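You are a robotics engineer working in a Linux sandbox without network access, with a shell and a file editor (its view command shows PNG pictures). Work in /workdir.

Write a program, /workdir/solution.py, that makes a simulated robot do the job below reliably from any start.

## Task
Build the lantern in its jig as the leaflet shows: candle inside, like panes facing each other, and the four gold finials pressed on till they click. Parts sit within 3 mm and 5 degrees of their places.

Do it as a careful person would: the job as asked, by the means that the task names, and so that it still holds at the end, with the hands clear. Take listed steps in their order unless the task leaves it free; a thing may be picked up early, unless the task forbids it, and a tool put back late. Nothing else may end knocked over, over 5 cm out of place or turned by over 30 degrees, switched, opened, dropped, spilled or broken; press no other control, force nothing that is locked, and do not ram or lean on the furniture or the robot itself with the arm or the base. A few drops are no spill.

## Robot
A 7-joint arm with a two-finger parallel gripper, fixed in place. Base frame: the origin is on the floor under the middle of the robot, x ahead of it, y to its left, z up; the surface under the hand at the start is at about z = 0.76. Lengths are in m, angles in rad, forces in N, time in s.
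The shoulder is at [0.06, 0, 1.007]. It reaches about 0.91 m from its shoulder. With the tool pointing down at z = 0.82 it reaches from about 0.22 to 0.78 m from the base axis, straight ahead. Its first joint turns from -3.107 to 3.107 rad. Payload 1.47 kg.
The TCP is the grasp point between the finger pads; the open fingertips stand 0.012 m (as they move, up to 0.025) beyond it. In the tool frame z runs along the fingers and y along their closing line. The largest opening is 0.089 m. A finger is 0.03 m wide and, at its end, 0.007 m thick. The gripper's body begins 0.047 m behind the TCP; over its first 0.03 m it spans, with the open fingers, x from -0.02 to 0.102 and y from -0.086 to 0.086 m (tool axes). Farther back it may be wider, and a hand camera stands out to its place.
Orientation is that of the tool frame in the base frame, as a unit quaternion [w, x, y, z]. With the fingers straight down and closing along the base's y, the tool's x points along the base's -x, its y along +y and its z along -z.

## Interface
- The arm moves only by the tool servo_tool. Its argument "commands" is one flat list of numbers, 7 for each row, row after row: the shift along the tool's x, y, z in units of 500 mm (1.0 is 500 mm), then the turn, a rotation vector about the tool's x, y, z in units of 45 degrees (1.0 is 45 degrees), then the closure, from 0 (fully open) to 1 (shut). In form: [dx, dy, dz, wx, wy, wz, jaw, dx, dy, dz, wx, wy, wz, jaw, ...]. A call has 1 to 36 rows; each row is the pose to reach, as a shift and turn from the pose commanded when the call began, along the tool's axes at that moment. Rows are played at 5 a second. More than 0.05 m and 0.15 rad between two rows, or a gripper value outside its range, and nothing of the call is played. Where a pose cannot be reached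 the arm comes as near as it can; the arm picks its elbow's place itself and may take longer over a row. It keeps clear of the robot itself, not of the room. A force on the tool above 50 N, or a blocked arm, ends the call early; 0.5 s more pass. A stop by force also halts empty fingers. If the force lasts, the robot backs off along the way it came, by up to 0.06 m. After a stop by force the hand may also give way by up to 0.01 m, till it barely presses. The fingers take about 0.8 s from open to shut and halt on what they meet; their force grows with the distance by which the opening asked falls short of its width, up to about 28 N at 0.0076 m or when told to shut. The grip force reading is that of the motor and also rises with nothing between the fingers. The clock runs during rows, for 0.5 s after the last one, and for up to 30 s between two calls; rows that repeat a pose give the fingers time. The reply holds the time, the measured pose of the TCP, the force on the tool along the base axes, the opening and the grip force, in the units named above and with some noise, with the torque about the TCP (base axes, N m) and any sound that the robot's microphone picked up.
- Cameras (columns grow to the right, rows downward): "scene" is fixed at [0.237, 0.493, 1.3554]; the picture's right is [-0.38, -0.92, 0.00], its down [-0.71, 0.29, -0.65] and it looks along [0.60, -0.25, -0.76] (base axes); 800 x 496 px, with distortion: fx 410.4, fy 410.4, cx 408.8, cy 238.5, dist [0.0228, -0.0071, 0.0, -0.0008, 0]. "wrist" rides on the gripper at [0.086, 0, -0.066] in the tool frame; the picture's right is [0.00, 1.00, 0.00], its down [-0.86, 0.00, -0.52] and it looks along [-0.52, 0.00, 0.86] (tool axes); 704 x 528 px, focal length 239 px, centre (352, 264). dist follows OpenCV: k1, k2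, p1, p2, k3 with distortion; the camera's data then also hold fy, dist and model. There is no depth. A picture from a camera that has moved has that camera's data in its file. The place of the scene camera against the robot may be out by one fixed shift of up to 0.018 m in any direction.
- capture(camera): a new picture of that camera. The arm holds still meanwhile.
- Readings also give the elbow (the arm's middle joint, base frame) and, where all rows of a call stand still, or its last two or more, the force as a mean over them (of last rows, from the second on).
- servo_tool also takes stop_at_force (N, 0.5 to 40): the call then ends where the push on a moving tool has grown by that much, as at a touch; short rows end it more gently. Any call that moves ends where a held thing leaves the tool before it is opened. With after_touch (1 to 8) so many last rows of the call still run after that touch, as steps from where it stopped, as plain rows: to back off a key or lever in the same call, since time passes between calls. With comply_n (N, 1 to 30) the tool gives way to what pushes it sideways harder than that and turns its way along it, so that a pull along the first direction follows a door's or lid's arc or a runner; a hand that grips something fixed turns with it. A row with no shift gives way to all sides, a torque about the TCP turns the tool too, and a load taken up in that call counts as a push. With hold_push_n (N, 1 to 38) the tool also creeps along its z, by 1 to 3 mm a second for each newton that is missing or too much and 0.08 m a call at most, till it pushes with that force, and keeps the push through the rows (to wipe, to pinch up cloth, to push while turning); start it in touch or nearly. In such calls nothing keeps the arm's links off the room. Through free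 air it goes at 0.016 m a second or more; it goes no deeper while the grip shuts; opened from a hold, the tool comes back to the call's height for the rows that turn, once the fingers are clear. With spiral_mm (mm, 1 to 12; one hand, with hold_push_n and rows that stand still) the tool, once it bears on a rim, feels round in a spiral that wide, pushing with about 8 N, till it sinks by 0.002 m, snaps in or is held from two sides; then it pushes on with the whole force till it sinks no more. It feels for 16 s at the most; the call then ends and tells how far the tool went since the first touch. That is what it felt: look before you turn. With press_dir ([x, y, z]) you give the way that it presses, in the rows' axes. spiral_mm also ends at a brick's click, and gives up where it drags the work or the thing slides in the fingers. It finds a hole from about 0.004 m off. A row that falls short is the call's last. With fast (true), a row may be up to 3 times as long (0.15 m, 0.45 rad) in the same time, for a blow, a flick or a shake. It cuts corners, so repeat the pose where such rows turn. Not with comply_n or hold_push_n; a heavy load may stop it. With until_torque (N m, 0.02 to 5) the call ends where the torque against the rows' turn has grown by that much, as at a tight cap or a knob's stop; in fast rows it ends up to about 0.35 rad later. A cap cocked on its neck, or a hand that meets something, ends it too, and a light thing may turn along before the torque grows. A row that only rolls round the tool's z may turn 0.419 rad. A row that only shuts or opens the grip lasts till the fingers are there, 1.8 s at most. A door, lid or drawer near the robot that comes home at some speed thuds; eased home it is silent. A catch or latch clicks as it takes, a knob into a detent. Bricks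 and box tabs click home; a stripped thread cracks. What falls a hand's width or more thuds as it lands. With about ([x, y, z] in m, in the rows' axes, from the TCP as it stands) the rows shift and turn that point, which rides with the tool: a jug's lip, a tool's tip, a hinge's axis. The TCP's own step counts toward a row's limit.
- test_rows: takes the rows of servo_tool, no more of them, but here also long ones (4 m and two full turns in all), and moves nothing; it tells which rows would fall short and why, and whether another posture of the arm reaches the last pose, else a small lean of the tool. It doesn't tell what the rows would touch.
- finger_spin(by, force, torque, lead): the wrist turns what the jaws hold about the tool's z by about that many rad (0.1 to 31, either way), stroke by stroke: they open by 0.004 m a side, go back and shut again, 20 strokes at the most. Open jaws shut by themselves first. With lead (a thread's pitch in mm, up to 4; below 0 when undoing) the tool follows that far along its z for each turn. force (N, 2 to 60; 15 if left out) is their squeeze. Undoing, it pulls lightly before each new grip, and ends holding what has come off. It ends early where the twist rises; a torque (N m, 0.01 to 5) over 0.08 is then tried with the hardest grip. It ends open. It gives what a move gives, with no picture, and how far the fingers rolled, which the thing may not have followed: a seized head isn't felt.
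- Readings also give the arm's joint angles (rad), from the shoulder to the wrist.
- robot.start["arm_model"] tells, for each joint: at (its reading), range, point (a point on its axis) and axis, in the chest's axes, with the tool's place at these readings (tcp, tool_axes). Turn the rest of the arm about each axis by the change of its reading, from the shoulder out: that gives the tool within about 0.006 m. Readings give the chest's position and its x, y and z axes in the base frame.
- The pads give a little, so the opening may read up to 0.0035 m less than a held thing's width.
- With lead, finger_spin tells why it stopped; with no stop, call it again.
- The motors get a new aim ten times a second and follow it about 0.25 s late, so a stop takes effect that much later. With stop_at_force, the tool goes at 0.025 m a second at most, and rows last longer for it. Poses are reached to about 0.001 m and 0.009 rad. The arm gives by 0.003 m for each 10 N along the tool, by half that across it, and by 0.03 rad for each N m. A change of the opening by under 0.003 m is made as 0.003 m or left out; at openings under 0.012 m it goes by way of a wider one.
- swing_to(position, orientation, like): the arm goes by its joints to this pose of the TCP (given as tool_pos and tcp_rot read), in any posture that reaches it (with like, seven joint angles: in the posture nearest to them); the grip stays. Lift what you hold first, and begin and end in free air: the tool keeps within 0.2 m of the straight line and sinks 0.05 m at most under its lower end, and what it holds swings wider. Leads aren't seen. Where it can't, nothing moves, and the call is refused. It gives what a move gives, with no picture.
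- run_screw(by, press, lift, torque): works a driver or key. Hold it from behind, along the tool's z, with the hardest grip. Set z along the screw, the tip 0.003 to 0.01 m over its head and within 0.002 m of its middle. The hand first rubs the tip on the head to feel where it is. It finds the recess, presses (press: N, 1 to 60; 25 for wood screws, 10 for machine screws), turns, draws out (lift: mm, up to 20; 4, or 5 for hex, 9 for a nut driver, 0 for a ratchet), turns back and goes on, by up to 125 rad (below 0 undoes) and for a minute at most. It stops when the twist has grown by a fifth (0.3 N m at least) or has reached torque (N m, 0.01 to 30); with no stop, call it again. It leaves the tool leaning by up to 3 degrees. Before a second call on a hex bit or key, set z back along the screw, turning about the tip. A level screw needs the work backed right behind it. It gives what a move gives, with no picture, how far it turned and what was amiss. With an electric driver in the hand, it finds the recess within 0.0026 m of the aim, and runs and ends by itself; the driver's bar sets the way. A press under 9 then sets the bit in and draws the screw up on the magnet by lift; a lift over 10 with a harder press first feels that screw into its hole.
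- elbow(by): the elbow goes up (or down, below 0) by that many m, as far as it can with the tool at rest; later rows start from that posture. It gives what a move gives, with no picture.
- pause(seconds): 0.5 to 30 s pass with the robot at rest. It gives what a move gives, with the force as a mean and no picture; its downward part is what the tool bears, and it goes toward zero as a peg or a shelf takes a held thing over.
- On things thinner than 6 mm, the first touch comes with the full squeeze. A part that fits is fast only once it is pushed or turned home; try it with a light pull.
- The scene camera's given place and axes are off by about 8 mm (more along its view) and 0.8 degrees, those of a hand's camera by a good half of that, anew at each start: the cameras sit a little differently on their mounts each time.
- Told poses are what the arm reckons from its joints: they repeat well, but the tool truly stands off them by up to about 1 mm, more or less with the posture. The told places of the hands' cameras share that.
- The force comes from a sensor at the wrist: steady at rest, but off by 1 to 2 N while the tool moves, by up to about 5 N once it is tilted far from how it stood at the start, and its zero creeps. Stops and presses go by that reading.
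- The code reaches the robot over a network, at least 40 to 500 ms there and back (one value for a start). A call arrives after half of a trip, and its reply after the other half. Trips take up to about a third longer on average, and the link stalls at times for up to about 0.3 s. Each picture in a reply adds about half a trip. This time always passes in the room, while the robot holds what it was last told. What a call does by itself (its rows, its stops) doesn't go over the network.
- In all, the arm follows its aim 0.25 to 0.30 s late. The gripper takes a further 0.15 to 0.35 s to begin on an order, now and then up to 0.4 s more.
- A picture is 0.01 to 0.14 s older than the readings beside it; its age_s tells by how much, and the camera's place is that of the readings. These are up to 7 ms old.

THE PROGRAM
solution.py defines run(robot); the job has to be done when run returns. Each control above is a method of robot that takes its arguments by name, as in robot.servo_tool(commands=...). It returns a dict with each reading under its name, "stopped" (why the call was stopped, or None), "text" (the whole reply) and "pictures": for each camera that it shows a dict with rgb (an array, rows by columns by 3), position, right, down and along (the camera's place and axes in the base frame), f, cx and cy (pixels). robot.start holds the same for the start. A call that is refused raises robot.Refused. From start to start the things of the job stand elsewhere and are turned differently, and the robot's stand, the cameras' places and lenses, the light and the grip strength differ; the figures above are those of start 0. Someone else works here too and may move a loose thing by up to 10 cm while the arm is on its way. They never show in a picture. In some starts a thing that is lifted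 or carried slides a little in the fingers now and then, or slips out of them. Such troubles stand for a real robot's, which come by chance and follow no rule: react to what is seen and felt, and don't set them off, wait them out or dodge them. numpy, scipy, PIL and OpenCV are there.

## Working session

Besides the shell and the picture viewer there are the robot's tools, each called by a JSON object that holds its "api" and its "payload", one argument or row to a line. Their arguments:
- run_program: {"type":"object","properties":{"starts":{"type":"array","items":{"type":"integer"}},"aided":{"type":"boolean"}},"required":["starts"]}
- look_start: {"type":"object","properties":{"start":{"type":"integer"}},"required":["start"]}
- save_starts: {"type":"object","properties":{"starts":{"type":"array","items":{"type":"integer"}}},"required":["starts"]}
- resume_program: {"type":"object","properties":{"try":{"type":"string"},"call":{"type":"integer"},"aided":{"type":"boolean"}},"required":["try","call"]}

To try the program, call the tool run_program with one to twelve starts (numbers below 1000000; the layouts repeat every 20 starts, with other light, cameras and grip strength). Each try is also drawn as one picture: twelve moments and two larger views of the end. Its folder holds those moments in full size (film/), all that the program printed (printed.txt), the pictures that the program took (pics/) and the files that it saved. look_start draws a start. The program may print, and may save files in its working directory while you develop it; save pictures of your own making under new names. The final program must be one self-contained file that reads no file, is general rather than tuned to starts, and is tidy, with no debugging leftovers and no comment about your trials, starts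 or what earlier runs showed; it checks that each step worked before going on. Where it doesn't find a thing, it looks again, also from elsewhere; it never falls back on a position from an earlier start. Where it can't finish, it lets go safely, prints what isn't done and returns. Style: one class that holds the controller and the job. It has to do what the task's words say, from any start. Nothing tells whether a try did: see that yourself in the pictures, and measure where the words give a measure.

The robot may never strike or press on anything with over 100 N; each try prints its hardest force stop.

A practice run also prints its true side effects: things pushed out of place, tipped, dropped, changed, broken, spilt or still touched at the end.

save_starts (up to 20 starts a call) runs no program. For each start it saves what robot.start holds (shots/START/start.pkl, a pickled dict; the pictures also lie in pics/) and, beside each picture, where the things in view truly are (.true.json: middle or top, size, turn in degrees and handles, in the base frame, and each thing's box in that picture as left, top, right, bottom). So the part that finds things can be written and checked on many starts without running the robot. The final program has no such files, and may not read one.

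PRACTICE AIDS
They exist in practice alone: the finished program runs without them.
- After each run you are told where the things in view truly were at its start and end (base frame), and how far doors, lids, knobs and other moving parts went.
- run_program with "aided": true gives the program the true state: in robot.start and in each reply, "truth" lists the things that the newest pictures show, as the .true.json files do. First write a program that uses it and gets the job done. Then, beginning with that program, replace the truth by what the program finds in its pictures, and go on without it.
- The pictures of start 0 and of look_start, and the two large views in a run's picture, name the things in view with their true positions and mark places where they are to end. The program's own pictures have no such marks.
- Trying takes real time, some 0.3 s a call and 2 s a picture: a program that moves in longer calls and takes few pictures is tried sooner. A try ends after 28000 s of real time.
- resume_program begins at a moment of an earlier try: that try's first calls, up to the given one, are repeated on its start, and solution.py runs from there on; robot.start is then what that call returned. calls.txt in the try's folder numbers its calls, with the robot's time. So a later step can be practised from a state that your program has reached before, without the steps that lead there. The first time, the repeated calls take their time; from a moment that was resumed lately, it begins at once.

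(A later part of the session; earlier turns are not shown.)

```bash
cd /workdir && wc -l part_a.py part_b.py && cat mk.sh && cat part_a.py
```

```text
  674 part_a.py
  587 part_b.py
 1261 total
#!/bin/bash
cd /workdir; if [ "$1" = final ]; then cat part_a.py part_b.py > solution.py; else cat part_a.py part_b.py part_dev.py ${1:-part_main.py} > solution.py; fi
(cd /tmp && python -c "import runpy; runpy.run_path('/workdir/solution.py')['run']") && wc -l solution.py
"""Builds the papered lantern: candle, posts, panes, top frame and finials, in the leaflet's order.

The hand camera is first calibrated on the lantern's foot. Every part is then found by its colour, measured by
fitting its outline, measured again in the fingers, lined up over its place and lowered by touch.
"""
from collections import Counter
from dataclasses import dataclass, replace
from functools import lru_cache
from types import SimpleNamespace

import cv2
import numpy as np
from scipy.ndimage import gaussian_filter1d
from scipy.optimize import least_squares
from scipy.spatial.transform import Rotation

MM = 0.001
DEG = np.pi / 180
QUARTER = np.pi / 2


# ---------------------------------------------------------------------------------------------- geometry

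def pose(position=(0, 0, 0), turn=(0, 0, 0)):
    """A 4 x 4 pose from a position and a rotation vector."""
    matrix = np.eye(4)
    matrix[:3, :3] = Rotation.from_rotvec(turn).as_matrix()
    matrix[:3, 3] = position
    return matrix


def upright(position, yaw):
    return pose(position, (0, 0, yaw))


def shifted(matrix, by):
    return pose(by) @ matrix


def raised(matrix, by):
    return shifted(matrix, (0, 0, by))


def at_height(matrix, z):
    return raised(matrix, z - matrix[2, 3])


def inverse(matrix):
    return np.linalg.inv(matrix)


def carry(matrix, points):
    return np.asarray(points) @ matrix[:3, :3].T + matrix[:3, 3]


def rotvec(matrix):
    return Rotation.from_matrix(matrix[:3, :3]).as_rotvec()


def heading(matrix):
    return np.arctan2(matrix[1, 0], matrix[0, 0])


def tilt(matrix):
    return np.arccos(np.clip(matrix[2, 2], -1, 1))


def apart(first, second):
    return np.linalg.norm(first[:3, 3] - second[:3, 3])


def unit(vectors):
    return vectors / np.maximum(np.linalg.norm(vectors, axis=-1, keepdims=True), 1e-12)


def grid(*axes):
    return np.stack(np.meshgrid(*axes, indexing="ij"), -1).reshape(-1, len(axes))


def box(x, y, z):
    """The corners of a box with these half widths in x and y and this span in z, all in mm."""
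    return grid((-x, x), (-y, y), z) * MM


def lathe(*profile):
    """Points on a round body given as (radius, height) pairs in mm."""
    angle = np.arange(32) * np.pi / 16
    return np.array([(r * np.cos(a), r * np.sin(a), z) for r, z in profile for a in angle]) * MM


def square_rim(centre, half, count, hole=False):
    """Points on a level square's edges with their normals, which point away from the material."""
    along = np.linspace(-1, 1, count + 2)[1:-1]
    side = np.array([(half, u * half, 0, 1, 0, 0) for u in along])
    turns = [pose(turn=(0, 0, k * QUARTER)) for k in range(4)]
    points = np.vstack([carry(turn, side[:, :3]) for turn in turns])
    normals = np.vstack([carry(turn, side[:, 3:]) for turn in turns])
    return np.hstack([(points + centre) * MM, -normals if hole else normals])


def round_hole(centre, radius, count):
    normals = np.array([(np.cos(a), np.sin(a), 0) for a in np.arange(count) * 2 * np.pi / count])
    return np.hstack([(radius * normals + centre) * MM, -normals])


# ---------------------------------------------------------------------------------------------- the kit
# A part's origin is the middle of the face that it stands on; the foot's is the middle of its top. The fingers
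# close along a part's y.

CORNERS = np.array([(48, 48, 0), (48, -48, 0), (-48, 48, 0), (-48, -48, 0)])
FOOT_RIM = np.vstack([square_rim((0, 0, 0), 65, 16)] + [square_rim(c, 5.5, 3, hole=True) for c in CORNERS])
FRAME_RIM = np.vstack([square_rim((0, 0, 8), 65, 16)] + [round_hole(c + (0, 0, 8), 5.7, 12) for c in CORNERS])
WAX = lathe((19, 0), (19, 45), (18, 46))
FLAME = lathe((1.5, 47), (2.9, 51.3), (3.2, 52.8), (2.7, 56), (0.6, 63.5))
SHAFT = box(8, 8, (0, 100))
PIN = lathe((5, 100), (5, 107), (3, 116), (1.6, 118))
TENON = box(5, 5, (-13, 0))
SHEET = np.vstack([box(39, 1.5, (0,)), box(43, 1.5, (4, 96))])
HANDLE = box(45, 7, (8, 44))
CAP = lathe((8.2, 1.5), (9, 2.5), (9, 14.5), (8.3, 17.2), (6.4, 19.5), (3.4, 21), (0.5, 21.5))
BOARD_LEVEL, TABLE_LEVEL = -22 * MM, -62 * MM


@dataclass(eq=False)
class Shape:
    """One kind of part: how it looks and how it is handled."""
    name: str
    colour: str                 # the colour of its body
    solids: list                # convex pieces that together hold the part: the body, then what stands on it
    outlines: tuple = ()        # (colour, convex piece) pairs whose outline shows in pictures
    rim: np.ndarray = None      # level edges of a white plate
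    probes: np.ndarray = None   # points that show the body's colour from every side
    turns: int = 4              # in how many turns about the upright it fits its place
    rest: float = 0.0           # the level at which it waits, from the foot's top
    grip: float = 0.0           # the height of the TCP over its origin
    hold: tuple = ()            # the heights between which it can be held when it has fallen
    width: float = 0.0          # its width between the fingers
    entry: float = 0.0          # how far above its place it begins to engage
    leeway: float = 0.0         # how high it may stand and still be in
    hover: float = 12 * MM      # the gap under it while it is lined up
    skirt: float = -1.0         # the height up to which shade or a holder spoils its outline

    @property
    def middle(self):
        """The middle of its body."""
        return (self.solids[0].min(0) + self.solids[0].max(0)) / 2

    @property
    def upended(self):
        """The turn that swaps its body's ends."""
        return pose(2 * self.middle, (np.pi, 0, 0))

    @property
    def hang(self):
        """How far it reaches below the TCP."""
        return self.grip - min(solid[:, 2].min() for solid in self.solids)


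ROUND = 12
BENCH = Shape("board and table", "", [box(125, 400, (-62, -22)), box(1000, 1000, (-200, -62))])
FOOT = Shape("foot", "white", [box(73, 73, (-22, -6)), box(65, 65, (-22, 0))], rim=FOOT_RIM)
CANDLE = Shape("candle", "cream", [WAX, FLAME], [("cream", WAX), ("gold", FLAME)],
               probes=grid((-11, 11), (-11, 11), (24, 44)) * MM, turns=ROUND, rest=BOARD_LEVEL, grip=36 * MM,
               hold=(15 * MM, 44 * MM), width=38 * MM, entry=6 * MM, leeway=3.5 * MM, skirt=5 * MM)
POST = Shape("post", "teal", [SHAFT, PIN, TENON], [("teal", SHAFT)],
             probes=grid((-4, 4), (-4, 4), (5, 35, 65, 90)) * MM,
             rest=-8 * MM, grip=86 * MM, hold=(50 * MM, 98 * MM), width=16 * MM, entry=13 * MM, leeway=6 * MM)
PINK, BLUE = (Shape(colour + " pane", colour, [SHEET], [(colour, SHEET)],
                    probes=grid((-39, -13, 13, 39), (0,), (32, 52, 72, 90)) * MM, turns=2,
                    rest=BOARD_LEVEL, grip=80 * MM, hold=(60 * MM, 95 * MM), width=3 * MM, entry=100 * MM,
                    leeway=80 * MM, hover=35 * MM, skirt=40 * MM)
              for colour in ("pink", "blue"))
PANES = PINK, BLUE
FRAME = Shape("top frame", "white", [box(65, 65, (0, 8)), HANDLE], rim=FRAME_RIM, turns=2,
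              rest=-14 * MM, grip=39 * MM, hold=(28 * MM, 43 * MM), width=14 * MM, entry=18 * MM, leeway=4.5 * MM)
FINIAL = Shape("finial", "gold", [CAP], [("gold", CAP)], probes=grid((-4, 4), (-4, 4), (9, 16)) * MM, turns=ROUND,
               rest=-14 * MM, grip=30 * MM, hold=(3 * MM, 16 * MM), width=18 * MM, entry=10 * MM, leeway=5 * MM)

# The leaflet's steps: each part with its place on the foot, whose x points away from the robot.
STEPS = ([(CANDLE, upright((0, 0, -6 * MM), 0))]
         + [(POST, upright(corner * MM, 0)) for corner in CORNERS]
         + [(PINK, upright((48 * MM, 0, 0), QUARTER)), (BLUE, upright((0, 48 * MM, 0), 0)),
            (BLUE, upright((0, -48 * MM, 0), 0)), (PINK, upright((-48 * MM, 0, 0), QUARTER))]
         + [(FRAME, upright((0, 0, 100 * MM), QUARTER))]
         + [(FINIAL, upright((corner + (0, 0, 108)) * MM, 0)) for corner in CORNERS])

# Colours as spans of log(red / green), log(blue / green) and brightness, all against the foot's white.
COLOURS = {
    "white": ((-0.08, 0.08), (-0.12, 0.1), (0.4, 1.6)),
    "teal": ((-3.0, -0.27), (-0.25, 0.3), (0.05, 0.8)),
    "gold": ((-0.05, 0.7), (-4.0, -0.58), (0.08, 1.5)),
    "cream": ((-0.06, 0.125), (-0.55, -0.1), (0.22, 1.5)),
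    "pink": ((0.04, 0.8), (-0.035, 0.22), (0.15, 1.5)),
    "blue": ((-0.5, 0.0), (0.06, 0.7), (0.15, 1.5)),
}
BOARD_COLOUR = np.array((0.544, 0.445, 0.369))


# ---------------------------------------------------------------------------------------------- the robot

MOUNT = pose((0.0864, 0, -0.0657), (0, -31.12 * DEG, 0)) @ pose(turn=(0, 0, QUARTER))
FULL_OPENING = 0.0887
SHOULDER = np.array([0.06, 0, 1.007])
FULL_STRETCH = 0.63


def hand(position, yaw, lean=0.0):
    """A tool pose with the fingers down, the camera toward yaw and the fingers leant toward the camera's side."""
    return upright(position, yaw) @ pose(turn=(0, -lean, 0)) @ pose(turn=(np.pi, 0, 0))


def bearing(tool):
    """A tool pose's yaw, told by the fingers' closing line so that it holds at any lean."""
    return np.arctan2(tool[0, 1], -tool[1, 1])


def backed_off(tool, by):
    return tool @ pose((0, 0, -by))


def told_pose(reading):
    w, x, y, z = reading["tcp_rot"]
    return pose(reading["tool_pos"], Rotation.from_quat((x, y, z, w)).as_rotvec())


def quaternion(tool):
    return np.roll(Rotation.from_matrix(tool[:3, :3]).as_quat(), 1).tolist()


def stretch(tool):
    """How far the wrist has to be from the shoulder for this tool pose."""
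    offset = carry(tool, (0, 0, -0.247)) - SHOULDER
    along = offset @ tool[:3, 2]
    return np.hypot(np.linalg.norm(np.cross(offset, tool[:3, 2])) - 0.076, along)


def straight_path(start, goal, step):
    """Poses on the way to the goal; the turn about the upright never passes through the wrist's limit."""
    swing = bearing(goal) - bearing(start)
    lean = rotvec(inverse(start) @ upright((0, 0, 0), -swing) @ goal)
    shift = goal[:3, 3] - start[:3, 3]
    count = int(max(np.linalg.norm(shift) / step, (abs(swing) + np.linalg.norm(lean)) / 0.13)) + 1
    path = []
    for share in np.arange(1, count + 1) / count:
        path.append(upright((0, 0, 0), share * swing) @ start @ pose(turn=share * lean))
        path[-1][:3, 3] = start[:3, 3] + share * shift
    return path


@lru_cache
def hand_points(opening):
    """Points that fill the fingers, their links, the gripper's body and its camera, in the tool frame."""
    half, tip = opening / 2 / MM, finger_reach(opening) / MM
    blocks = (((-15, 15), (half, half + 12), (-12, tip)), ((-17, 17), (half, half + 24), (-26, -12)),
              ((-17, 17), (half, half + 44), (-47, -35)), ((-20, 110), (0, 55), (-77, -47)),
              ((-75, 110), (0, 55), (-130, -77)))
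    side = np.vstack([grid(np.linspace(*x, 12), np.linspace(*y, 5), np.linspace(*z, 4)) for x, y, z in blocks]) * MM
    return np.vstack([side, side * (1, -1, 1)])


def clearance(points, parts):
    """The least distance from these points to the boxes round the parts."""
    gaps = [1.0]
    for part in parts:
        local = carry(inverse(part.pose), points)
        for solid in part.shape.solids:
            outside = np.maximum(np.maximum(solid.min(0) - local, local - solid.max(0)), 0)
            gaps.append(np.linalg.norm(outside, axis=1).min())
    return min(gaps)


def finger_reach(opening):
    """How far the fingertips stand beyond the TCP."""
    return np.interp(opening, (0, 0.018, 0.044, 0.07, FULL_OPENING), (0.0255, 0.0253, 0.0232, 0.018, 0.012))


def finger_solids(opening):
    """Convex pieces round both fingers and their links, in the tool frame."""
    tip, half = finger_reach(opening), opening / 2
    rings = ((0.009, tip), (0.015, tip - 0.03), (0.022, tip - 0.048), (0.045, tip - 0.062), (0.045, -0.06))
    pieces = []
    for side in (-1, 1):
        levels = [grid((-0.017, 0.017), (side * half, side * (half + thick)), (z,)) for thick, z in rings]
        pieces += [np.vstack(pair) for pair in zip(levels, levels[1:])]
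    return pieces


# ---------------------------------------------------------------------------------------------- pictures

def make_picture(data, correction, opening, white):
    told = np.eye(4)
    told[:3, :3] = Rotation.from_matrix(np.column_stack([data["right"], data["down"], data["along"]])).as_matrix()
    told[:3, 3] = data["position"]
    return SimpleNamespace(
        rgb=cv2.GaussianBlur(data["rgb"].astype(np.float32), (0, 0), 0.6), told=told, camera=told @ correction,
        tool=told @ inverse(MOUNT), f=data["f"], centre=np.array([data["cx"], data["cy"]]) - 0.5,
        opening=opening, white=white, tints={})


def project(picture, points, camera=None):
    camera = picture.camera if camera is None else camera
    local = (points - camera[:3, 3]) @ camera[:3, :3]
    return picture.f * local[..., :2] / np.maximum(local[..., 2:], 0.01) + picture.centre


def read(image, pixels):
    """Bilinear values of an image at these pixels; beyond its border they are zero."""
    flat = pixels.reshape(-1, 2).astype(np.float32)
    rows = -(-len(flat) // 1024)
    values = cv2.remap(image, np.resize(flat, (rows, 1024, 2)), None, cv2.INTER_LINEAR)
    return values.reshape(rows * 1024, -1)[:len(flat)].reshape(pixels.shape[:-1] + image.shape[2:])


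def tint(picture, colour):
    """How well each pixel matches one of the kit's colours, from 0 to 1."""
    if colour not in picture.tints:
        rgb = (cv2.GaussianBlur(picture.rgb, (0, 0), 0.6) + 2) / picture.white
        measures = np.log(rgb[..., 0] / rgb[..., 1]), np.log(rgb[..., 2] / rgb[..., 1]), rgb.mean(2)
        match = 1.0
        for measure, (low, high) in zip(measures, COLOURS[colour]):
            match = match * np.clip(np.minimum(measure - low, high - measure) / 0.06 + 0.5, 0, 1)
        picture.tints[colour] = match.astype(np.float32)
    return picture.tints[colour]


def paint(mask, picture, solid, value):
    """Fills the pixels of the mask that a convex solid (base frame) covers in the picture."""
    corners = np.round(16 * np.clip(project(picture, solid), -2000, 2000)).astype(np.int32)
    cv2.fillConvexPoly(mask, cv2.convexHull(corners), value, shift=4)


def clear_view(picture, solids=(), margin=3):
    """A mask of the pixels that neither the gripper nor these convex solids (base frame) cover."""
    height, width = picture.rgb.shape[:2]
    mask = np.zeros((height, width), np.uint8)
    mask[3:int(0.9 * height), 3:width - 3] = 1
    for solid in [carry(picture.tool, piece) for piece in finger_solids(picture.opening)] + list(solids):
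        paint(mask, picture, solid, 0)
    return cv2.erode(mask, np.ones((2 * margin + 1,) * 2, np.uint8)).astype(np.float32)
< truncated lines 347-397 >
..., points))
    along = project(picture, carry(placed, points + 0.1 * MM * np.cross(outward, (0, 0, 1)))) - pixels
    across = project(picture, carry(placed, points + 0.1 * MM * outward)) - pixels
    normals = unit(along[:, ::-1] * (1, -1))
    return normals * np.sign((normals * across).sum(1, keepdims=True))


def find_edges(picture, pixels, normals, colour, reach):
    """Searches along each normal for where the colour (or, with none, the brightness) ends."""
    offsets = np.arange(-reach - 2, reach + 2.01, 0.25)
    line = pixels[:, None] + offsets[:, None] * normals[:, None]
    beside = (normals[:, ::-1] * (0.7, -0.7))[:, None]
    profile = sum(read(picture.rgb, line + k * beside) for k in (-1, 0, 1)) / 3
    slope = 4 * gaussian_filter1d(profile, 2.5, axis=1, order=1)
    if colour is None:
        steepness = score = -slope.mean(2)
        least = 6.0
    else:
        match = read(tint(picture, colour), line)
        steepness = np.sqrt((slope ** 2).mean(2))
        score = np.sqrt(steepness) * (np.roll(match, 7, 1) - np.roll(match, -7, 1))
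        least = 0.55
    peaks = (steepness >= np.roll(steepness, 1, 1)) & (steepness > np.roll(steepness, -1, 1))
    score = score * peaks * (np.abs(offsets) <= reach)
    best = np.argmax(score / (1 + 0.5 * (offsets / reach) ** 2), 1).clip(1, len(offsets) - 2)
    rows = np.arange(len(best))
    before, top, after = (steepness[rows, best + k] for k in (-1, 0, 1))
    offset = offsets[best] + 0.125 * np.clip((before - after) / np.minimum(before - 2 * top + after, -1e-6), -2, 2)
    return pixels + offset[:, None] * normals, score[rows, best] > least


def match_edges(picture, mask, shape, placed, reach):
    """Pairs a shape's visible edge points with edges in the picture; also tells how many were looked for."""
    groups = [(colour,) + outline(picture, placed, solid) for colour, solid in shape.outlines]
    if shape.rim is not None:
        groups.append((None, shape.rim[:, :3], rim_normals(picture, placed, shape.rim)))
    pairs, sought = [], 0
    for colour, points, normals in groups:
        pixels = project(picture, carry(placed, points))
        seen = (read(mask, pixels) > 0.5) & (points[:, 2] > shape.skirt)
        if seen.any():
            edges, found = find_edges(picture, pixels[seen], normals[seen], colour, reach)
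            pairs.append(np.hstack([points[seen], edges, normals[seen]])[found])
            sought += seen.sum()
    return np.vstack(pairs) if pairs else np.zeros((0, 7)), sought


def edge_errors(picture, pairs, placed, camera=None):
    return ((project(picture, carry(placed, pairs[:, :3]), camera) - pairs[:, 3:5]) * pairs[:, 5:]).sum(1)


def soften(errors, scale):
    """Turns errors into ones whose squares grow only slowly for outliers."""
    return np.sign(errors) * scale * np.sqrt(np.log1p((errors / scale) ** 2))


def fit_shape(views, shape, guess, spread, axes=None, reaches=(8, 4, 2)):
    """Fits a shape's pose to (picture, mask) views.

    spread gives the expected error of the guess: three shifts and three turns, along and about the axes (the
    guess's own, if none are given). The result also tells what share of the visible outline was matched.
    """
    axes = guess if axes is None else axes
    spread, local = np.asarray(spread, float), inverse(axes) @ guess
    free = np.flatnonzero(spread)

    def place(values):
        change = np.zeros(6)
        change[free] = values[:-1] * spread[free]
        return axes @ pose(change[:3], change[3:]) @ local

    def errors(values):
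        placed = place(values)
        return np.concatenate([edge_errors(view[0], pairs, placed) + 0.3 * values[-1]
                               for view, (pairs, _) in zip(views, matches)])

    values = np.zeros(len(free) + 1)
    for reach in reaches:
        matches = [match_edges(picture, mask, shape, place(values), reach) for picture, mask in views]
        values = least_squares(lambda v: np.r_[soften(errors(v), max(0.5, reach / 3)) / 0.5, v], values,
                               method="lm", max_nfev=100).x
    matched = int((np.abs(errors(values)) < 1).sum())
    sought = sum(count for _, count in matches)
    return SimpleNamespace(pose=place(values), matched=matched, share=matched / max(sought, 1))


def best_fit(fits):
    return max(fits, key=lambda fit: fit.matched)


def fit_camera(pictures, foot):
    """The hand camera's offset from its told place and the foot's pose, from many pictures of the foot."""
    spread = np.array([8 * MM] * 3 + [1 * DEG] * 3 + [20 * MM] * 3 + [5 * DEG, 0.4])

    def unpack(values):
        v = values * spread
        return pose(v[:3], v[3:6]), foot @ upright(v[6:9], v[9]), v[10]

    def errors(values):
        correction, placed, bias = unpack(values)
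        return np.concatenate([edge_errors(picture, pairs, placed, picture.told @ correction) + bias
                               for picture, (pairs, _) in zip(pictures, matches)])

    values = np.zeros(len(spread))
    masks = [clear_view(picture, margin=10) for picture in pictures]
    for reach in (36, 26, 18, 10, 6, 3, 2, 2):
        correction, placed, _ = unpack(values)
        for picture in pictures:
            picture.camera = picture.told @ correction
        matches = [match_edges(picture, mask, FOOT, placed, reach) for picture, mask in zip(pictures, masks)]
        values = least_squares(lambda v: np.r_[soften(errors(v), max(0.4, reach / 4)) / 0.4, v], values,
                               method="lm", max_nfev=200).x
    correction, placed, _ = unpack(values)
    share = (np.abs(errors(values)) < 1).sum() / max(sum(count for _, count in matches), 1)
    return correction, placed, share


def measure_white(pictures, foot):
    """The foot's colour; where the pictures are too bright to show it, it is reckoned from the board's."""
    def median(points):
        colours = [read(picture.rgb, project(picture, carry(foot, points))) for picture in pictures]
        return np.median(np.vstack(colours), 0)

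    white = median(grid((-0.035, 0.035), np.linspace(-0.035, 0.035, 9), (0,)))
    board = median(grid(np.linspace(-0.08, 0.08, 17), (-0.095, 0.095), (BOARD_LEVEL,)))
    return white if white.max() < 245 else board / BOARD_COLOUR


def find_plate(picture, z, bore):
    """The likeliest pose of a white plate with four corner holes and a middle hole of radius bore, and its score."""
    xs, ys = np.arange(0.1, 0.9, 2 * MM), np.arange(-0.7, 0.7, 2 * MM)
    plan = read(picture.rgb.mean(2), project(picture, grid(xs, ys, (z,)))).reshape(len(xs), len(ys))
    span = np.arange(-52, 53) * 2.0
    best = 0.0, np.eye(4)
    for yaw in np.arange(-45, 45, 3) * DEG:
        local = np.abs(carry(upright((0, 0, 0), -yaw), grid(span, span, (0,)))[:, :2]).reshape(len(span), -1, 2)
        white = (local.max(2) < 65) & (np.abs(local - 48).max(2) > 5.5) & (np.linalg.norm(local, axis=2) >= bore)
        weights = (local.max(2) < 72) / (local.max(2) < 72).sum()
        pattern = white - (weights * white).sum()
        pattern /= np.sqrt((weights * pattern ** 2).sum())
        variance = cv2.filter2D(plan ** 2, -1, weights) - cv2.filter2D(plan, -1, weights) ** 2
        scores = cv2.filter2D(plan, -1, weights * pattern) / np.sqrt(np.maximum(variance, 100))
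        row, column = np.unravel_index(scores.argmax(), scores.shape)
        if scores[row, column] > best[0]:
            best = scores[row, column], upright((xs[row], ys[column], z), yaw)
    return best


def along_handle(pictures, frame):
    """The frame's pose, turned so that its x runs along the handle, which shows white across the middle hole."""
    def contrast(placed):
        hole = carry(placed, lathe(*[(radius, 8) for radius in range(6, 30, 3)]))
        total = 0.0
        for picture in pictures:
            pixels = project(picture, hole)
            hidden = 1 - read(clear_view(picture, [carry(placed, HANDLE)], margin=0), pixels)
            total += np.cov(hidden, read(picture.rgb.mean(2), pixels))[0, 1]
        return total

    return max((frame, frame @ upright((0, 0, 0), QUARTER)), key=contrast)


def colour_peaks(views, shape, foot):
    """Poses on and round the board at which a waiting part of this shape would show its colour best."""
    places = grid(np.arange(-0.225, 0.226, 3 * MM), np.arange(-0.5, 0.501, 3 * MM), (shape.rest,))
    places = carry(foot, places[np.abs(places[:, :2]).max(1) > 0.075])
    matches = [tint(picture, shape.colour) * mask for picture, mask in views]
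    matches = [match - cv2.blur(match, (121, 121)) for match in matches]
    peaks = []
    for yaw in heading(foot) + np.array((0, QUARTER) if shape.turns == 2 else (0,)):
        probes = carry(upright((0, 0, 0), yaw), shape.probes)
        scores = [np.mean([read(match, project(picture, places + probe)) for probe in probes], 0)
                  for (picture, _), match in zip(views, matches)]
        scores = np.sort(scores, 0)[-3:].mean(0)
        for _ in range(8):
            best = scores.argmax()
            if scores[best] < 0.3:
                break
            peaks.append(upright(places[best], yaw))
            scores[np.linalg.norm(places - places[best], axis=1) < 0.03] = 0
    return peaks


def standing_spread(shape, shift):
    """The spread for fitting a part that stands upright at a known level."""
    return shift, shift, 0, 0, 0, 0 if shape.turns == ROUND else shift / 0.06


def fit_standing(views, shape, guess):
    """Fits the outline of a part that stands upright at the guess, or near it where its colour shows."""
    guesses = [guess] if shape is FRAME else [guess, climb(views, shape, guess, (8 * MM, 8 * MM, 0, 0, 0, 0))]
    return best_fit(fit_shape(views, shape, start, standing_spread(shape, 5 * MM)) for start in guesses)


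def find_parts(views, shape, foot):
    """Poses of the parts of this shape that stand waiting, the surest first."""
    pictures = [picture for picture, _ in views]
    if shape is FRAME:
        plates = [find_plate(picture, foot[2, 3] + shape.rest + 8 * MM, 31) for picture in pictures]
        guesses = [raised(plate, -8 * MM) for score, plate in plates if score > 0.5 and apart(plate, foot) > 0.1]
    else:
        guesses = colour_peaks(views, shape, foot)
    found = []
    for fit in sorted((fit_standing(views, shape, guess) for guess in guesses), key=lambda fit: -fit.share):
        if fit.share > 0.4 and all(apart(fit.pose, other) > 0.03 for other in found):
            found.append(along_handle(pictures, fit.pose) if shape is FRAME else fit.pose)
    return found


def colour_spots(views, shape, foot):
    """The places, on, over and round the board, at which the views agree best on this shape's colour."""
    places = carry(foot, grid(np.arange(-170, 280, 6), np.arange(-540, 541, 6), np.arange(-56, 130, 8)) * MM)
    shown = seen = 0
    for picture, mask in views:
        match, pixels = tint(picture, shape.colour) * mask, project(picture, places)
        shown += read(cv2.GaussianBlur(match, (0, 0), 2) - cv2.blur(match, (121, 121)), pixels)
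        seen += read(mask, pixels)
    scores, spots = shown / (seen + 1), []
    while len(spots) < 3 and scores.max() > 0.3:
        near = np.linalg.norm(places - places[scores.argmax()], axis=1) < 0.08
        spots.append(places[near & (scores > 0.85 * scores.max())].mean(0))
        scores[near] = 0
    return spots


def breed_pose(views, shape, spot, by_area):
    """A rough pose of a body near this spot, any way up: random poses are kept and varied by the colour they meet.

    With by_area, a pose counts the more the larger it shows, so that a flat body isn't taken to stand on edge.
    """
    random, count = np.random.default_rng(0), 2000
    corners = shape.solids[0] - shape.middle
    probes = np.vstack([scale * corners[::len(corners) // 24 + 1] for scale in (0.6, 0.9)])
    evidence = [cv2.GaussianBlur((tint(picture, shape.colour) - 0.4) * mask, (0, 0), 2) for picture, mask in views]
    turns, places = Rotation.random(count, random_state=0), spot + random.normal(0, 0.015, (count, 3))
    for noise in 0.85 ** np.arange(20):
        points, scores = places[:, None] + probes @ turns.as_matrix().transpose(0, 2, 1), 0
        for (picture, _), image in zip(views, evidence):
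            pixels = project(picture, points)
            extent = pixels - pixels.mean(1, keepdims=True)
            area = np.sqrt(np.abs(np.linalg.det(extent.transpose(0, 2, 1) @ extent)))
            scores += read(image, pixels).mean(1) * (area / area.mean() if by_area else 1)
        kept = np.resize(np.argsort(-scores)[:count // 10], count)
        turns = Rotation.from_rotvec(random.normal(0, 0.25 * noise, (count, 3))) * turns[kept]
        places = places[kept] + random.normal(0, 0.008 * noise, (count, 3))
    return pose(places[0], turns[0].as_rotvec()) @ pose(-shape.middle)


def fit_fallen(views, shape, spot):
    """Fits a part that has fallen near this spot, trying each turn in which its body looks much the same."""
    middle, size = shape.middle, np.ptp(shape.solids[0], axis=0)
    if shape is FRAME:      # it can only be taken with its handle up
        guesses = [upright(spot, yaw) for yaw in np.arange(0, 90, 15) * DEG]
    else:
        turns = {tuple(turn.apply((0, 0, 1)).round()): turn.as_rotvec() for turn in Rotation.create_group("O")
                 if np.allclose(np.abs(turn.apply(size)), size, rtol=0.25, atol=0)}
        roughs = [breed_pose(views, shape, spot, by_area) for by_area in (False, True)]
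        guesses = [rough @ pose(middle, turn) @ pose(-middle) for rough in roughs for turn in turns.values()]
    spread, whole = (3 * MM,) * 3 + (6 * DEG,) * 3, replace(shape, skirt=-1.0)
    guesses = [climb(views, shape, guess, spread, middle) for guess in guesses]
    return best_fit(fit_shape(views, whole, guess, spread, guess @ pose(middle)) for guess in guesses)


def sharpness(views, shape, placed):
    """How much the pictures change across the outlines of a shape's pieces."""
    total = 0.0
    for picture, _ in views:
        for solid in shape.solids:
            points, normals = outline(picture, placed, solid)
            pixels = project(picture, carry(placed, points))
            total += np.sqrt(np.abs(read(picture.rgb, pixels + normals) - read(picture.rgb, pixels - normals))).sum()
    return total


def settle_pose(views, shape, placed):
    """A fitted pose as it is best handled: its ends told apart, upright if it nearly is, a round part's y level."""
    if shape is FRAME:
        placed = along_handle([picture for picture, _ in views], placed)
    if shape is POST or shape in PANES:
        placed = max((placed, placed @ shape.upended), key=lambda way: sharpness(views, shape, way) * (8 + way[2, 2]))
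    if tilt(placed) < (20 if shape.turns == ROUND else 2) * DEG:
        return upright(carry(placed, shape.middle) - shape.middle, heading(placed))
    if shape.turns == ROUND:
        return placed @ upright((0, 0, 0), np.arctan2(placed[2, 1], placed[2, 0]))
    return placed
```

```bash
cd /workdir && sed -n 1,420p part_b.py
```

```text
# ---------------------------------------------------------------------------------------------- the job

PLAY = 20 * MM        # how much wider than a part the fingers open
LOOK = 65 * MM        # how far from its grip a part is looked at
PAD = 12 * MM         # the middle of the finger pads, beyond the TCP
EDGEWAYS = 86 * MM    # a pane's width between the fingers when it is held by its edges
SLIDES = np.arange(-10, 50) * MM
JIGGLE = np.array((1, 2, 1, 0, -1, -2, -1, 0)) * MM
NUDGES = np.array([(0, 0), (0, 1.2), (0, -1.2), (1.5, 0), (-1.5, 0), (0, 0), (0, 2.4), (0, -2.4),
                   (3, 0), (-3, 0), (4.5, 0), (-4.5, 0)]) * MM
ELBOW_UP = [0.0, -0.2, 0.0, 1.9, 0.0, 1.4, 0.0]
HOME = hand((0.46, 0, 1.13), 0, 15 * DEG)
FOOT_LOOKOUTS = ((0, 0, 0), (0, 0.25, 0), (0, -0.25, 0), (-0.12, 0, 0), (0.12, 0, 0))      # from home
SURVEY_VIEWS = ((-0.16, 0.36), (-0.08, 0.24), (-0.12, 0.12), (-0.12, -0.12), (-0.08, -0.24), (-0.16, -0.36))
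CALIBRATION_VIEWS = (   # place from the foot, yaw and roll
    ((0, 0, 0.13), 0, 0), ((-0.04, 0.06, 0.15), 0, 0.35), ((-0.04, -0.06, 0.15), 0, -0.35),
    ((0.02, 0.02, 0.13), -QUARTER, 0), ((0.03, 0.04, 0.13), -2.4, 0),
    ((-0.02, -0.02, 0.13), QUARTER, 0), ((0.03, -0.04, 0.13), 2.4, 0))


class Mishap(Exception):
    """Something went wrong with one part, which may be tried again."""


class GiveUp(Exception):
    """The job cannot go on."""


@dataclass(eq=False)
class Part:
    shape: Shape
    pose: np.ndarray

    @property
    def solids(self):
        return [carry(self.pose, solid) for solid in self.shape.solids]

    @property
    def fallen(self):
        return tilt(self.pose) > 1 * DEG


@dataclass(eq=False)
class Load:
    """A part as it is held, or is to be held, in the fingers."""
    shape: Shape
    gripped: np.ndarray     # its pose in the tool frame when it is taken
    width: float            # its width between the fingers
    source: np.ndarray      # where it is taken from
    seat: np.ndarray        # where it goes
    slide: float = 0.0      # how far it has slid down since

    @property
    def pose(self):
        return self.gripped @ pose((0, 0, -self.slide))

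    def tool_at(self, placed):
        """The tool pose that brings it to this pose."""
        return placed @ inverse(self.pose)


def standing_grips(shape):
    """Ways to hold a part that stands, each as its cost, the tool's pose on the part and the width held."""
    return [(2 * lean, backed_off(hand((0, 0, shape.grip - PAD), 0, lean), PAD), shape.width)
            for lean in np.arange(0, 31, 10) * DEG]


def fallen_grips(shape):
    """Ways to hold a part that has fallen: at any lean and depth at which the pads cover some of its middle line."""
    line = grid((0,), (0,), np.arange(*shape.hold, MM))
    choices = grid(np.arange(-90, 91, 15) * DEG, np.linspace(*shape.hold, 5), np.arange(-7, 14, 4) * MM)
    grips = []
    for yaw, width in [(0, shape.width)] + [(QUARTER, EDGEWAYS)] * (shape in PANES):
        for lean, height, depth in choices:
            tips = hand((0, 0, height), yaw, lean) @ pose((0, 0, depth))
            across, _, along = carry(inverse(tips), line).T
            covered = np.sum((np.abs(across) < 14 * MM) & (along < -0.5 * MM) & (along > -33 * MM))
            if covered > 5:
                grips.append((10 / covered + 0.3 * abs(lean), backed_off(tips, finger_reach(width)), width))
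    return grips


def opening_for(width):
    return min(width + PLAY, FULL_OPENING)


class LanternBuilder:
    """Drives the arm and builds the lantern."""

    def __init__(self, robot):
        self.robot = robot
        self.reading = robot.start
        self.tool = told_pose(robot.start)
        self.opening = FULL_OPENING
        self.correction = np.eye(4)
        self.white = None
        self.foot = upright((0.5, 0, 0.76 - TABLE_LEVEL), 0)
        self.loose = []
        self.built = []
        self.load = None
        self.blocked = []       # tool poses that the fingers could not get to
        self.clicks = 0
        self.steps_left = list(STEPS)

    # ------------------------------------------------------------------------------------------ moving

    def commands(self, rows):
        steps = [inverse(self.tool) @ row for row in rows]
        closure = 1 - self.opening / FULL_OPENING
        return np.ravel([np.r_[step[:3, 3] / 0.5, rotvec(step) / (45 * DEG), closure] for step in steps]).tolist()

    def play(self, path, touch=None):
        """Runs the tool through these poses. Tells whether it met the force `touch` on the way."""
        options = {"stop_at_force": touch} if touch else {}
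        while path:
            count = 36 if abs(bearing(path[-1]) - bearing(self.tool)) < 2 else 20
            rows, path = path[:count], path[count:]
            self.reading = self.robot.servo_tool(commands=self.commands(rows), **options)
            self.clicks += any(sound in str(self.reading.get("heard")) for sound in ("snap", "click"))
            self.tool, reached, stop = rows[-1], told_pose(self.reading), self.reading["stopped"]
            if stop and "as was asked" in stop:
                self.tool = at_height(min(rows, key=lambda row: apart(row, reached)), reached[2, 3])
                return True
            if stop or apart(self.tool, reached) > 0.025:
                self.tool = reached
                raise Mishap(stop or "the arm fell short")
        return False

    def move(self, goal, step=0.04, settle=0):
        self.play(straight_path(self.tool, goal, step) + [goal] * settle)

    def lower(self, by, touch, step=1 * MM):
        """Goes straight down. Tells whether it touched something."""
        return self.play(straight_path(self.tool, raised(self.tool, -by), step), touch)

    def set_opening(self, opening):
        self.opening = min(opening, FULL_OPENING)
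        self.play([self.tool] * 5)

    def safe_level(self, hanging):
        """The height of the TCP at which what hangs this far below it passes over everything."""
        tops = [solid[:, 2].max() for part in self.loose + self.built for solid in part.solids]
        return max(tops + [self.foot[2, 3] + 0.118]) + max(hanging, 0.04) + 0.015

    def overhead(self, tool, goal):
        """The pose over this one from which it is safe to go to the goal, with room to spare where the arm has it."""
        points = hand_points(self.opening)
        if self.load:
            points = np.vstack([points] + Part(self.load.shape, self.load.pose).solids)
        level = self.safe_level(max(np.max(points @ -end[2, :3]) for end in (tool, goal)))
        poses = [at_height(tool, max(tool[2, 3], level + room)) for room in (0.03, 0.015, 0)]
        return next((above for above in poses if stretch(above) < FULL_STRETCH), poses[-1])

    def cross(self, goal):
        """Goes up and across, to the safe pose over the goal."""
        for above in (self.overhead(self.tool, goal), self.overhead(goal, self.tool)):
            if apart(above, self.tool) > 3 * MM or np.linalg.norm(rotvec(inverse(above) @ self.tool)) > DEG:
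                self.move(above)

    def travel(self, goal):
        """Goes up, across and down to the goal."""
        self.cross(goal)
        self.move(goal, settle=2)

    def swing_home(self):
        """Swings the arm to its home pose high over the board, with the elbow up."""
        self.reading = self.robot.swing_to(position=HOME[:3, 3].tolist(), orientation=quaternion(HOME), like=ELBOW_UP)
        self.tool = told_pose(self.reading)

    def untwist(self):
        """Brings the elbow up again if it has wandered off to one side."""
        if abs(self.reading["joint angles"][2]) > 1.1:
            self.travel(HOME)
            self.swing_home()

    # ------------------------------------------------------------------------------------------ looking

    def look(self):
        data = self.robot.capture(camera="wrist")["pictures"]["wrist"]
        picture = make_picture(data, self.correction, self.reading["grip_width"], self.white)
        self.tool = picture.tool
        return picture

    def find_foot(self):
        """Finds the foot and calibrates the hand camera on it."""
        self.swing_home()
        for offset in FOOT_LOOKOUTS:
            self.move(at_height(self.tool, HOME[2, 3]))
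            self.move(shifted(HOME, offset), settle=2)
            score, plate = find_plate(self.look(), self.foot[2, 3], 0)
            if score > 0.7 and self.calibrate(plate):
                return
        raise GiveUp("the lantern's foot is not to be found")

    def calibrate(self, plate):
        """Measures the foot and the hand camera's place together. Tells whether the plate is the foot."""
        poses = [hand(plate[:3, 3] + offset, yaw) @ pose(turn=(roll, 0, 0)) for offset, yaw, roll in CALIBRATION_VIEWS]
        self.cross(poses[0])
        pictures = []
        for goal in poses:
            self.move(goal, settle=2)
            pictures.append(self.look())
        correction, foot, share = fit_camera(pictures, plate)
        if share < 0.7:
            return False
        self.correction, self.foot, self.white = correction, foot, measure_white(pictures, foot)
        return True

    def view(self, picture, hiding):
        """The picture with a mask of what neither the gripper nor these parts cover."""
        return picture, clear_view(picture, [solid for part in hiding for solid in part.solids])

    def view_of_lost(self, picture, shape):
        """The picture with a mask of where a lost part may show: beside the known ones, or before unlike ones."""
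        known = self.loose + self.built + [Part(FOOT, self.foot)] * (shape is FRAME)
        before = self.view(picture, [part for part in known if part.shape.colour == shape.colour])[1]
        before *= cv2.dilate(tint(picture, shape.colour), np.ones((5, 5))) > 0.7
        return picture, np.maximum(self.view(picture, known)[1], before)

    def survey(self, shift):
        """Pictures from all along the board."""
        pictures = []
        for forward, sideways in SURVEY_VIEWS:
            self.travel(hand(carry(self.foot, (forward + shift, sideways, 0.24)), heading(self.foot), 20 * DEG))
            pictures.append(self.look())
        return pictures

    def list_parts(self):
        """Finds the parts that stand waiting on the board."""
        views = [self.view(picture, []) for picture in self.survey(0)]
        for shape, needed in Counter(shape for shape, _ in self.steps_left).items():
            self.loose += [Part(shape, placed) for placed in find_parts(views, shape, self.foot)[:needed]]

    def search(self, shape):
        """Searches for a lost part of this shape, whether it stands or lies, and lists it."""
        self.opening = FULL_OPENING
        for shift in (0, 0.08):
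            views = [self.view_of_lost(picture, shape) for picture in self.survey(shift)]
            standing = [carry(placed, shape.middle) for placed in find_parts(views, shape, self.foot)]
            for spot in standing[:2] + colour_spots(views, shape, self.foot):
                if self.examine(shape, spot):
                    return

    def examine(self, shape, spot):
        """Looks at a spot from three sides. Tells whether a part of this shape is there, and lists it."""
        views = []
        for yaw in (-1.6, 0, 1.6):
            vantage = hand(spot + (0, 0, 0.06 + np.ptp(shape.solids[0]) / 2), yaw)
            while stretch(self.overhead(vantage, vantage)) > FULL_STRETCH:
                vantage = shifted(vantage, -0.01 * unit(spot * (1, 1, 0)))
            while clearance(carry(vantage, hand_points(self.opening)), self.loose + self.built) < 0.015:
                vantage = raised(vantage, 0.01)
            self.travel(vantage)
            views.append(self.view_of_lost(self.look(), shape))
        fit = fit_fallen(views, shape, spot)
        if fit.share < 0.55:
            return False
        self.loose.append(Part(shape, settle_pose(views, shape, fit.pose)))
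        return True

    # ------------------------------------------------------------------------------------------ planning

    def awkwardness(self, tool, part, opening):
        """A cost for a tool pose at a part: the wrist's twist, the arm's stretch and the nearness of other things."""
        yaw, local = bearing(tool), hand_points(opening)
        if abs(yaw) > 2.5 or abs(yaw - np.arctan2(tool[1, 3], tool[0, 3])) > 2.7 or tool[2, 2] > 0.05:
            return np.inf
        if any(apart(tool, other) < 0.015 and abs(np.sin(yaw - bearing(other))) < 0.3 for other in self.blocked):
            return np.inf
        points, bench = carry(tool, local), Part(BENCH, self.foot)
        fingers = local[:, 2] > -0.03
        if not (clearance(points[fingers], [bench]) and clearance(points[~fingers] - (0, 0, 0.025), [bench])):
            return np.inf
        gap = clearance(points, self.loose + self.built + [Part(FOOT, self.foot)])
        if min(gap, clearance(points[~fingers], [part])) < 1 * MM:
            return np.inf
        reach = max(stretch(tool), stretch(at_height(tool, self.safe_level(part.shape.hang))))
        undercut = points[:, 2].min() < part.solids[0][:, 2].min()
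        return (0.1 * abs(yaw) + 1 + tool[2, 2] + undercut + 200 * max(reach - FULL_STRETCH, 0)
                + 3 * np.exp(-gap / 0.005))

    def in_reach(self, load):
        """Whether the arm can go from here to the load's source and on to its seat."""
        ends = load.tool_at(load.source), load.tool_at(raised(load.seat, load.shape.entry))
        above = [at_height(end, max(end[2, 3], self.safe_level(load.shape.hang))) for end in ends]
        stops = self.tool, above[0], ends[0], above[0], above[1], ends[1]
        rows = [row for leg in zip(stops, stops[1:]) for row in straight_path(*leg, 1)[::-6][::-1]]
        return "short" not in self.robot.test_rows(commands=self.commands(rows))["text"]

    def plan(self, part, seat):
        """Chooses how to hold a part, and how to count its own and its seat's turn. None if there is no way."""
        shape = part.shape
        turns = [upright((0, 0, 0), 2 * np.pi * k / shape.turns) for k in range(shape.turns)]
        sources, seats = ([placed @ turn for turn in turns] for placed in (part.pose, seat))
        plans = []
        for cost, grip, width in (fallen_grips if part.fallen else standing_grips)(shape):
            ends, let_go = [], 0.75 * shape.leeway if width == EDGEWAYS else 0
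            for options, height in ((sources, 0), (seats, let_go)):
                if cost < np.inf:
                    placings = [Part(shape, raised(placed, height)) for placed in options]
                    costs = [self.awkwardness(held.pose @ grip, held, opening_for(width)) for held in placings]
                    cost += min(costs)
                    ends.append(options[np.argmin(costs)])
            if cost < np.inf:
                plans.append((cost, Load(shape, inverse(grip), width, *ends)))
        plans.sort(key=lambda plan: plan[0])
        return next((load for _, load in plans[:40] if not part.fallen or self.in_reach(load)), None)

    # ------------------------------------------------------------------------------------------ picking

    def pick(self, shape, seat):
        """Takes a loose part of this shape for the seat: a fallen one if it can, or else the nearest."""
        self.untwist()
        if sum(part.shape is shape for part in self.loose) < sum(other is shape for other, _ in self.steps_left):
            self.search(shape)
            self.untwist()
        parts = [part for part in self.loose if part.shape is shape]
        for part in sorted(parts, key=lambda part: (not part.fallen, np.linalg.norm(part.pose[:2, 3]))):
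            self.loose.remove(part)
            load = self.plan(part, seat)
            if not load and shape in PANES:     # a pane fits with either end down
                load = self.plan(Part(shape, part.pose @ shape.upended), seat)
            if load:
                self.opening = opening_for(load.width)
                load.source = self.measure_fallen(load) if part.fallen else self.measure(load)
                return self.take(load, load.source)
            self.loose.append(part)
        raise GiveUp(f"the {shape.name} cannot be taken as it lies" if parts else f"no {shape.name} is to be found")

    def measure(self, load):
        """The pose of a standing part from close by."""
        shape, placed, vantage = load.shape, load.source, inverse(load.gripped)
        if shape in PANES:      # seen face-on
            outward = np.sign(placed[:2, 1] @ placed[:2, 3])
            vantage = hand((0, -outward * 15 * MM, 90 * MM), outward * QUARTER, 10 * DEG)
        for _ in range(3):
            self.travel(raised(placed @ vantage, LOOK))
            fit = fit_standing([self.view(self.look(), [])], shape, placed)
            if fit.share < 0.42:
                break
            if apart(fit.pose, placed) < 5 * MM:
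                return fit.pose
            placed = fit.pose
        raise Mishap(f"the {shape.name} is not where it was")

    def measure_fallen(self, load):
        """The pose of a fallen part, put right across the fingers by a look from close by."""
        tool = load.tool_at(load.source)
        self.travel(backed_off(tool, LOOK))
        view = self.view_of_lost(self.look(), load.shape)
        fit = fit_shape([view], load.shape, load.source, (0, 2 * MM, 0, 0, 0, 0), tool, (4, 2))
        if fit.share < 0.25:
            raise Mishap(f"the {load.shape.name} is not where it was")
        return fit.pose

    def take(self, load, placed):
        """Closes the fingers round the part at this pose, from close by, and lifts it out of its holder."""
        goal = load.tool_at(placed)
        self.move(backed_off(goal, LOOK), settle=1)
        if self.play(straight_path(self.tool, goal, 4 * MM), touch=6) and apart(self.tool, goal) > 2.5 * MM:
            self.blocked += [goal] * (tilt(placed) > 1 * DEG)
            raise Mishap(f"the fingers met something on their way round the {load.shape.name}")
        self.set_opening(0)
        off_centre = (inverse(self.look().tool) @ placed - load.pose)[:3, 3]
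        self.load = replace(load, gripped=shifted(load.pose, off_centre * (1, 0, 1)), slide=0.0)
        self.check_grip()
        self.move(raised(self.tool, 0.03), step=7 * MM)
        self.check_grip()

    def grips(self):
        """Whether the fingers stand as far apart as the load is wide."""
        return max(self.load.width - 3.6 * MM, 1 * MM) < self.reading["grip_width"] < self.load.width + 3 * MM

    def check_grip(self):
        if not self.grips():
            raise Mishap(f"the {self.load.shape.name} is not in the fingers")

    def carried(self):
        return Part(self.load.shape, self.tool @ self.load.pose)

    def watch_load(self):
        """Takes a picture and follows the load in it: down the fingers, and across them. Returns the picture."""
        load, shape = self.load, self.load.shape
        self.check_grip()
        picture = self.look()
        slid = [self.tool @ load.gripped @ pose((0, 0, -slide)) for slide in SLIDES]
        pivot = shifted(slid[0], carry(self.tool, (0, 0, PAD)) - slid[0][:3, 3])
        views = [self.view(picture, [])]
        if shape is FRAME or load.width == EDGEWAYS:    # its face shows, which tells its whole pose
            spread = (1 * MM, 1 * MM, 2 * MM, 0.3 * DEG, 0.3 * DEG, 0.5 * DEG)
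            fit = fit_shape(views, shape, self.carried().pose, spread, pivot, (3, 2))
            if fit.share < 0.7:
                fit = best_fit([fit] + [fit_shape(views, shape, guess, spread, pivot) for guess in slid[10::5]])
        else:
            if shape not in PANES:                      # a pane is seen edge-on, so its slide is left to touch
                load.slide = SLIDES[coverage([(picture, clear_view(picture, margin=0))], shape, slid).argmax()]
            spread = (0, 0.5 * MM, 0, 0.5 * DEG, 0, 1 * DEG if shape in PANES else 0)
            fit = fit_shape(views, shape, self.carried().pose, spread, pivot, (3, 2))
        if fit.share > 0.25:
            load.gripped = inverse(self.tool) @ fit.pose @ pose((0, 0, load.slide))
        return picture

    # ------------------------------------------------------------------------------------------ placing

    def sight(self, picture):
        """The load's seat as this picture shows it, by the foot or, once that is on, the top frame."""
        frame = next((part for part in self.built if part.shape is FRAME), None)
        if frame:
            mark = frame
            hiding = frame.solids[1:] + [part.solids[0] for part in self.built if part.shape is FINIAL]
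        else:
            mark = Part(FOOT, self.foot)
            hiding = [solid for part in self.loose + self.built for solid in part.solids]
        views = [(picture, clear_view(picture, hiding + self.carried().solids))]
        fit = fit_shape(views, mark.shape, mark.pose, standing_spread(FOOT, 1 * MM), reaches=(4, 2))
        return fit.pose @ inverse(mark.pose) @ self.load.seat if fit.share > 0.5 else self.load.seat

    def line_up(self, nudge, height):
```

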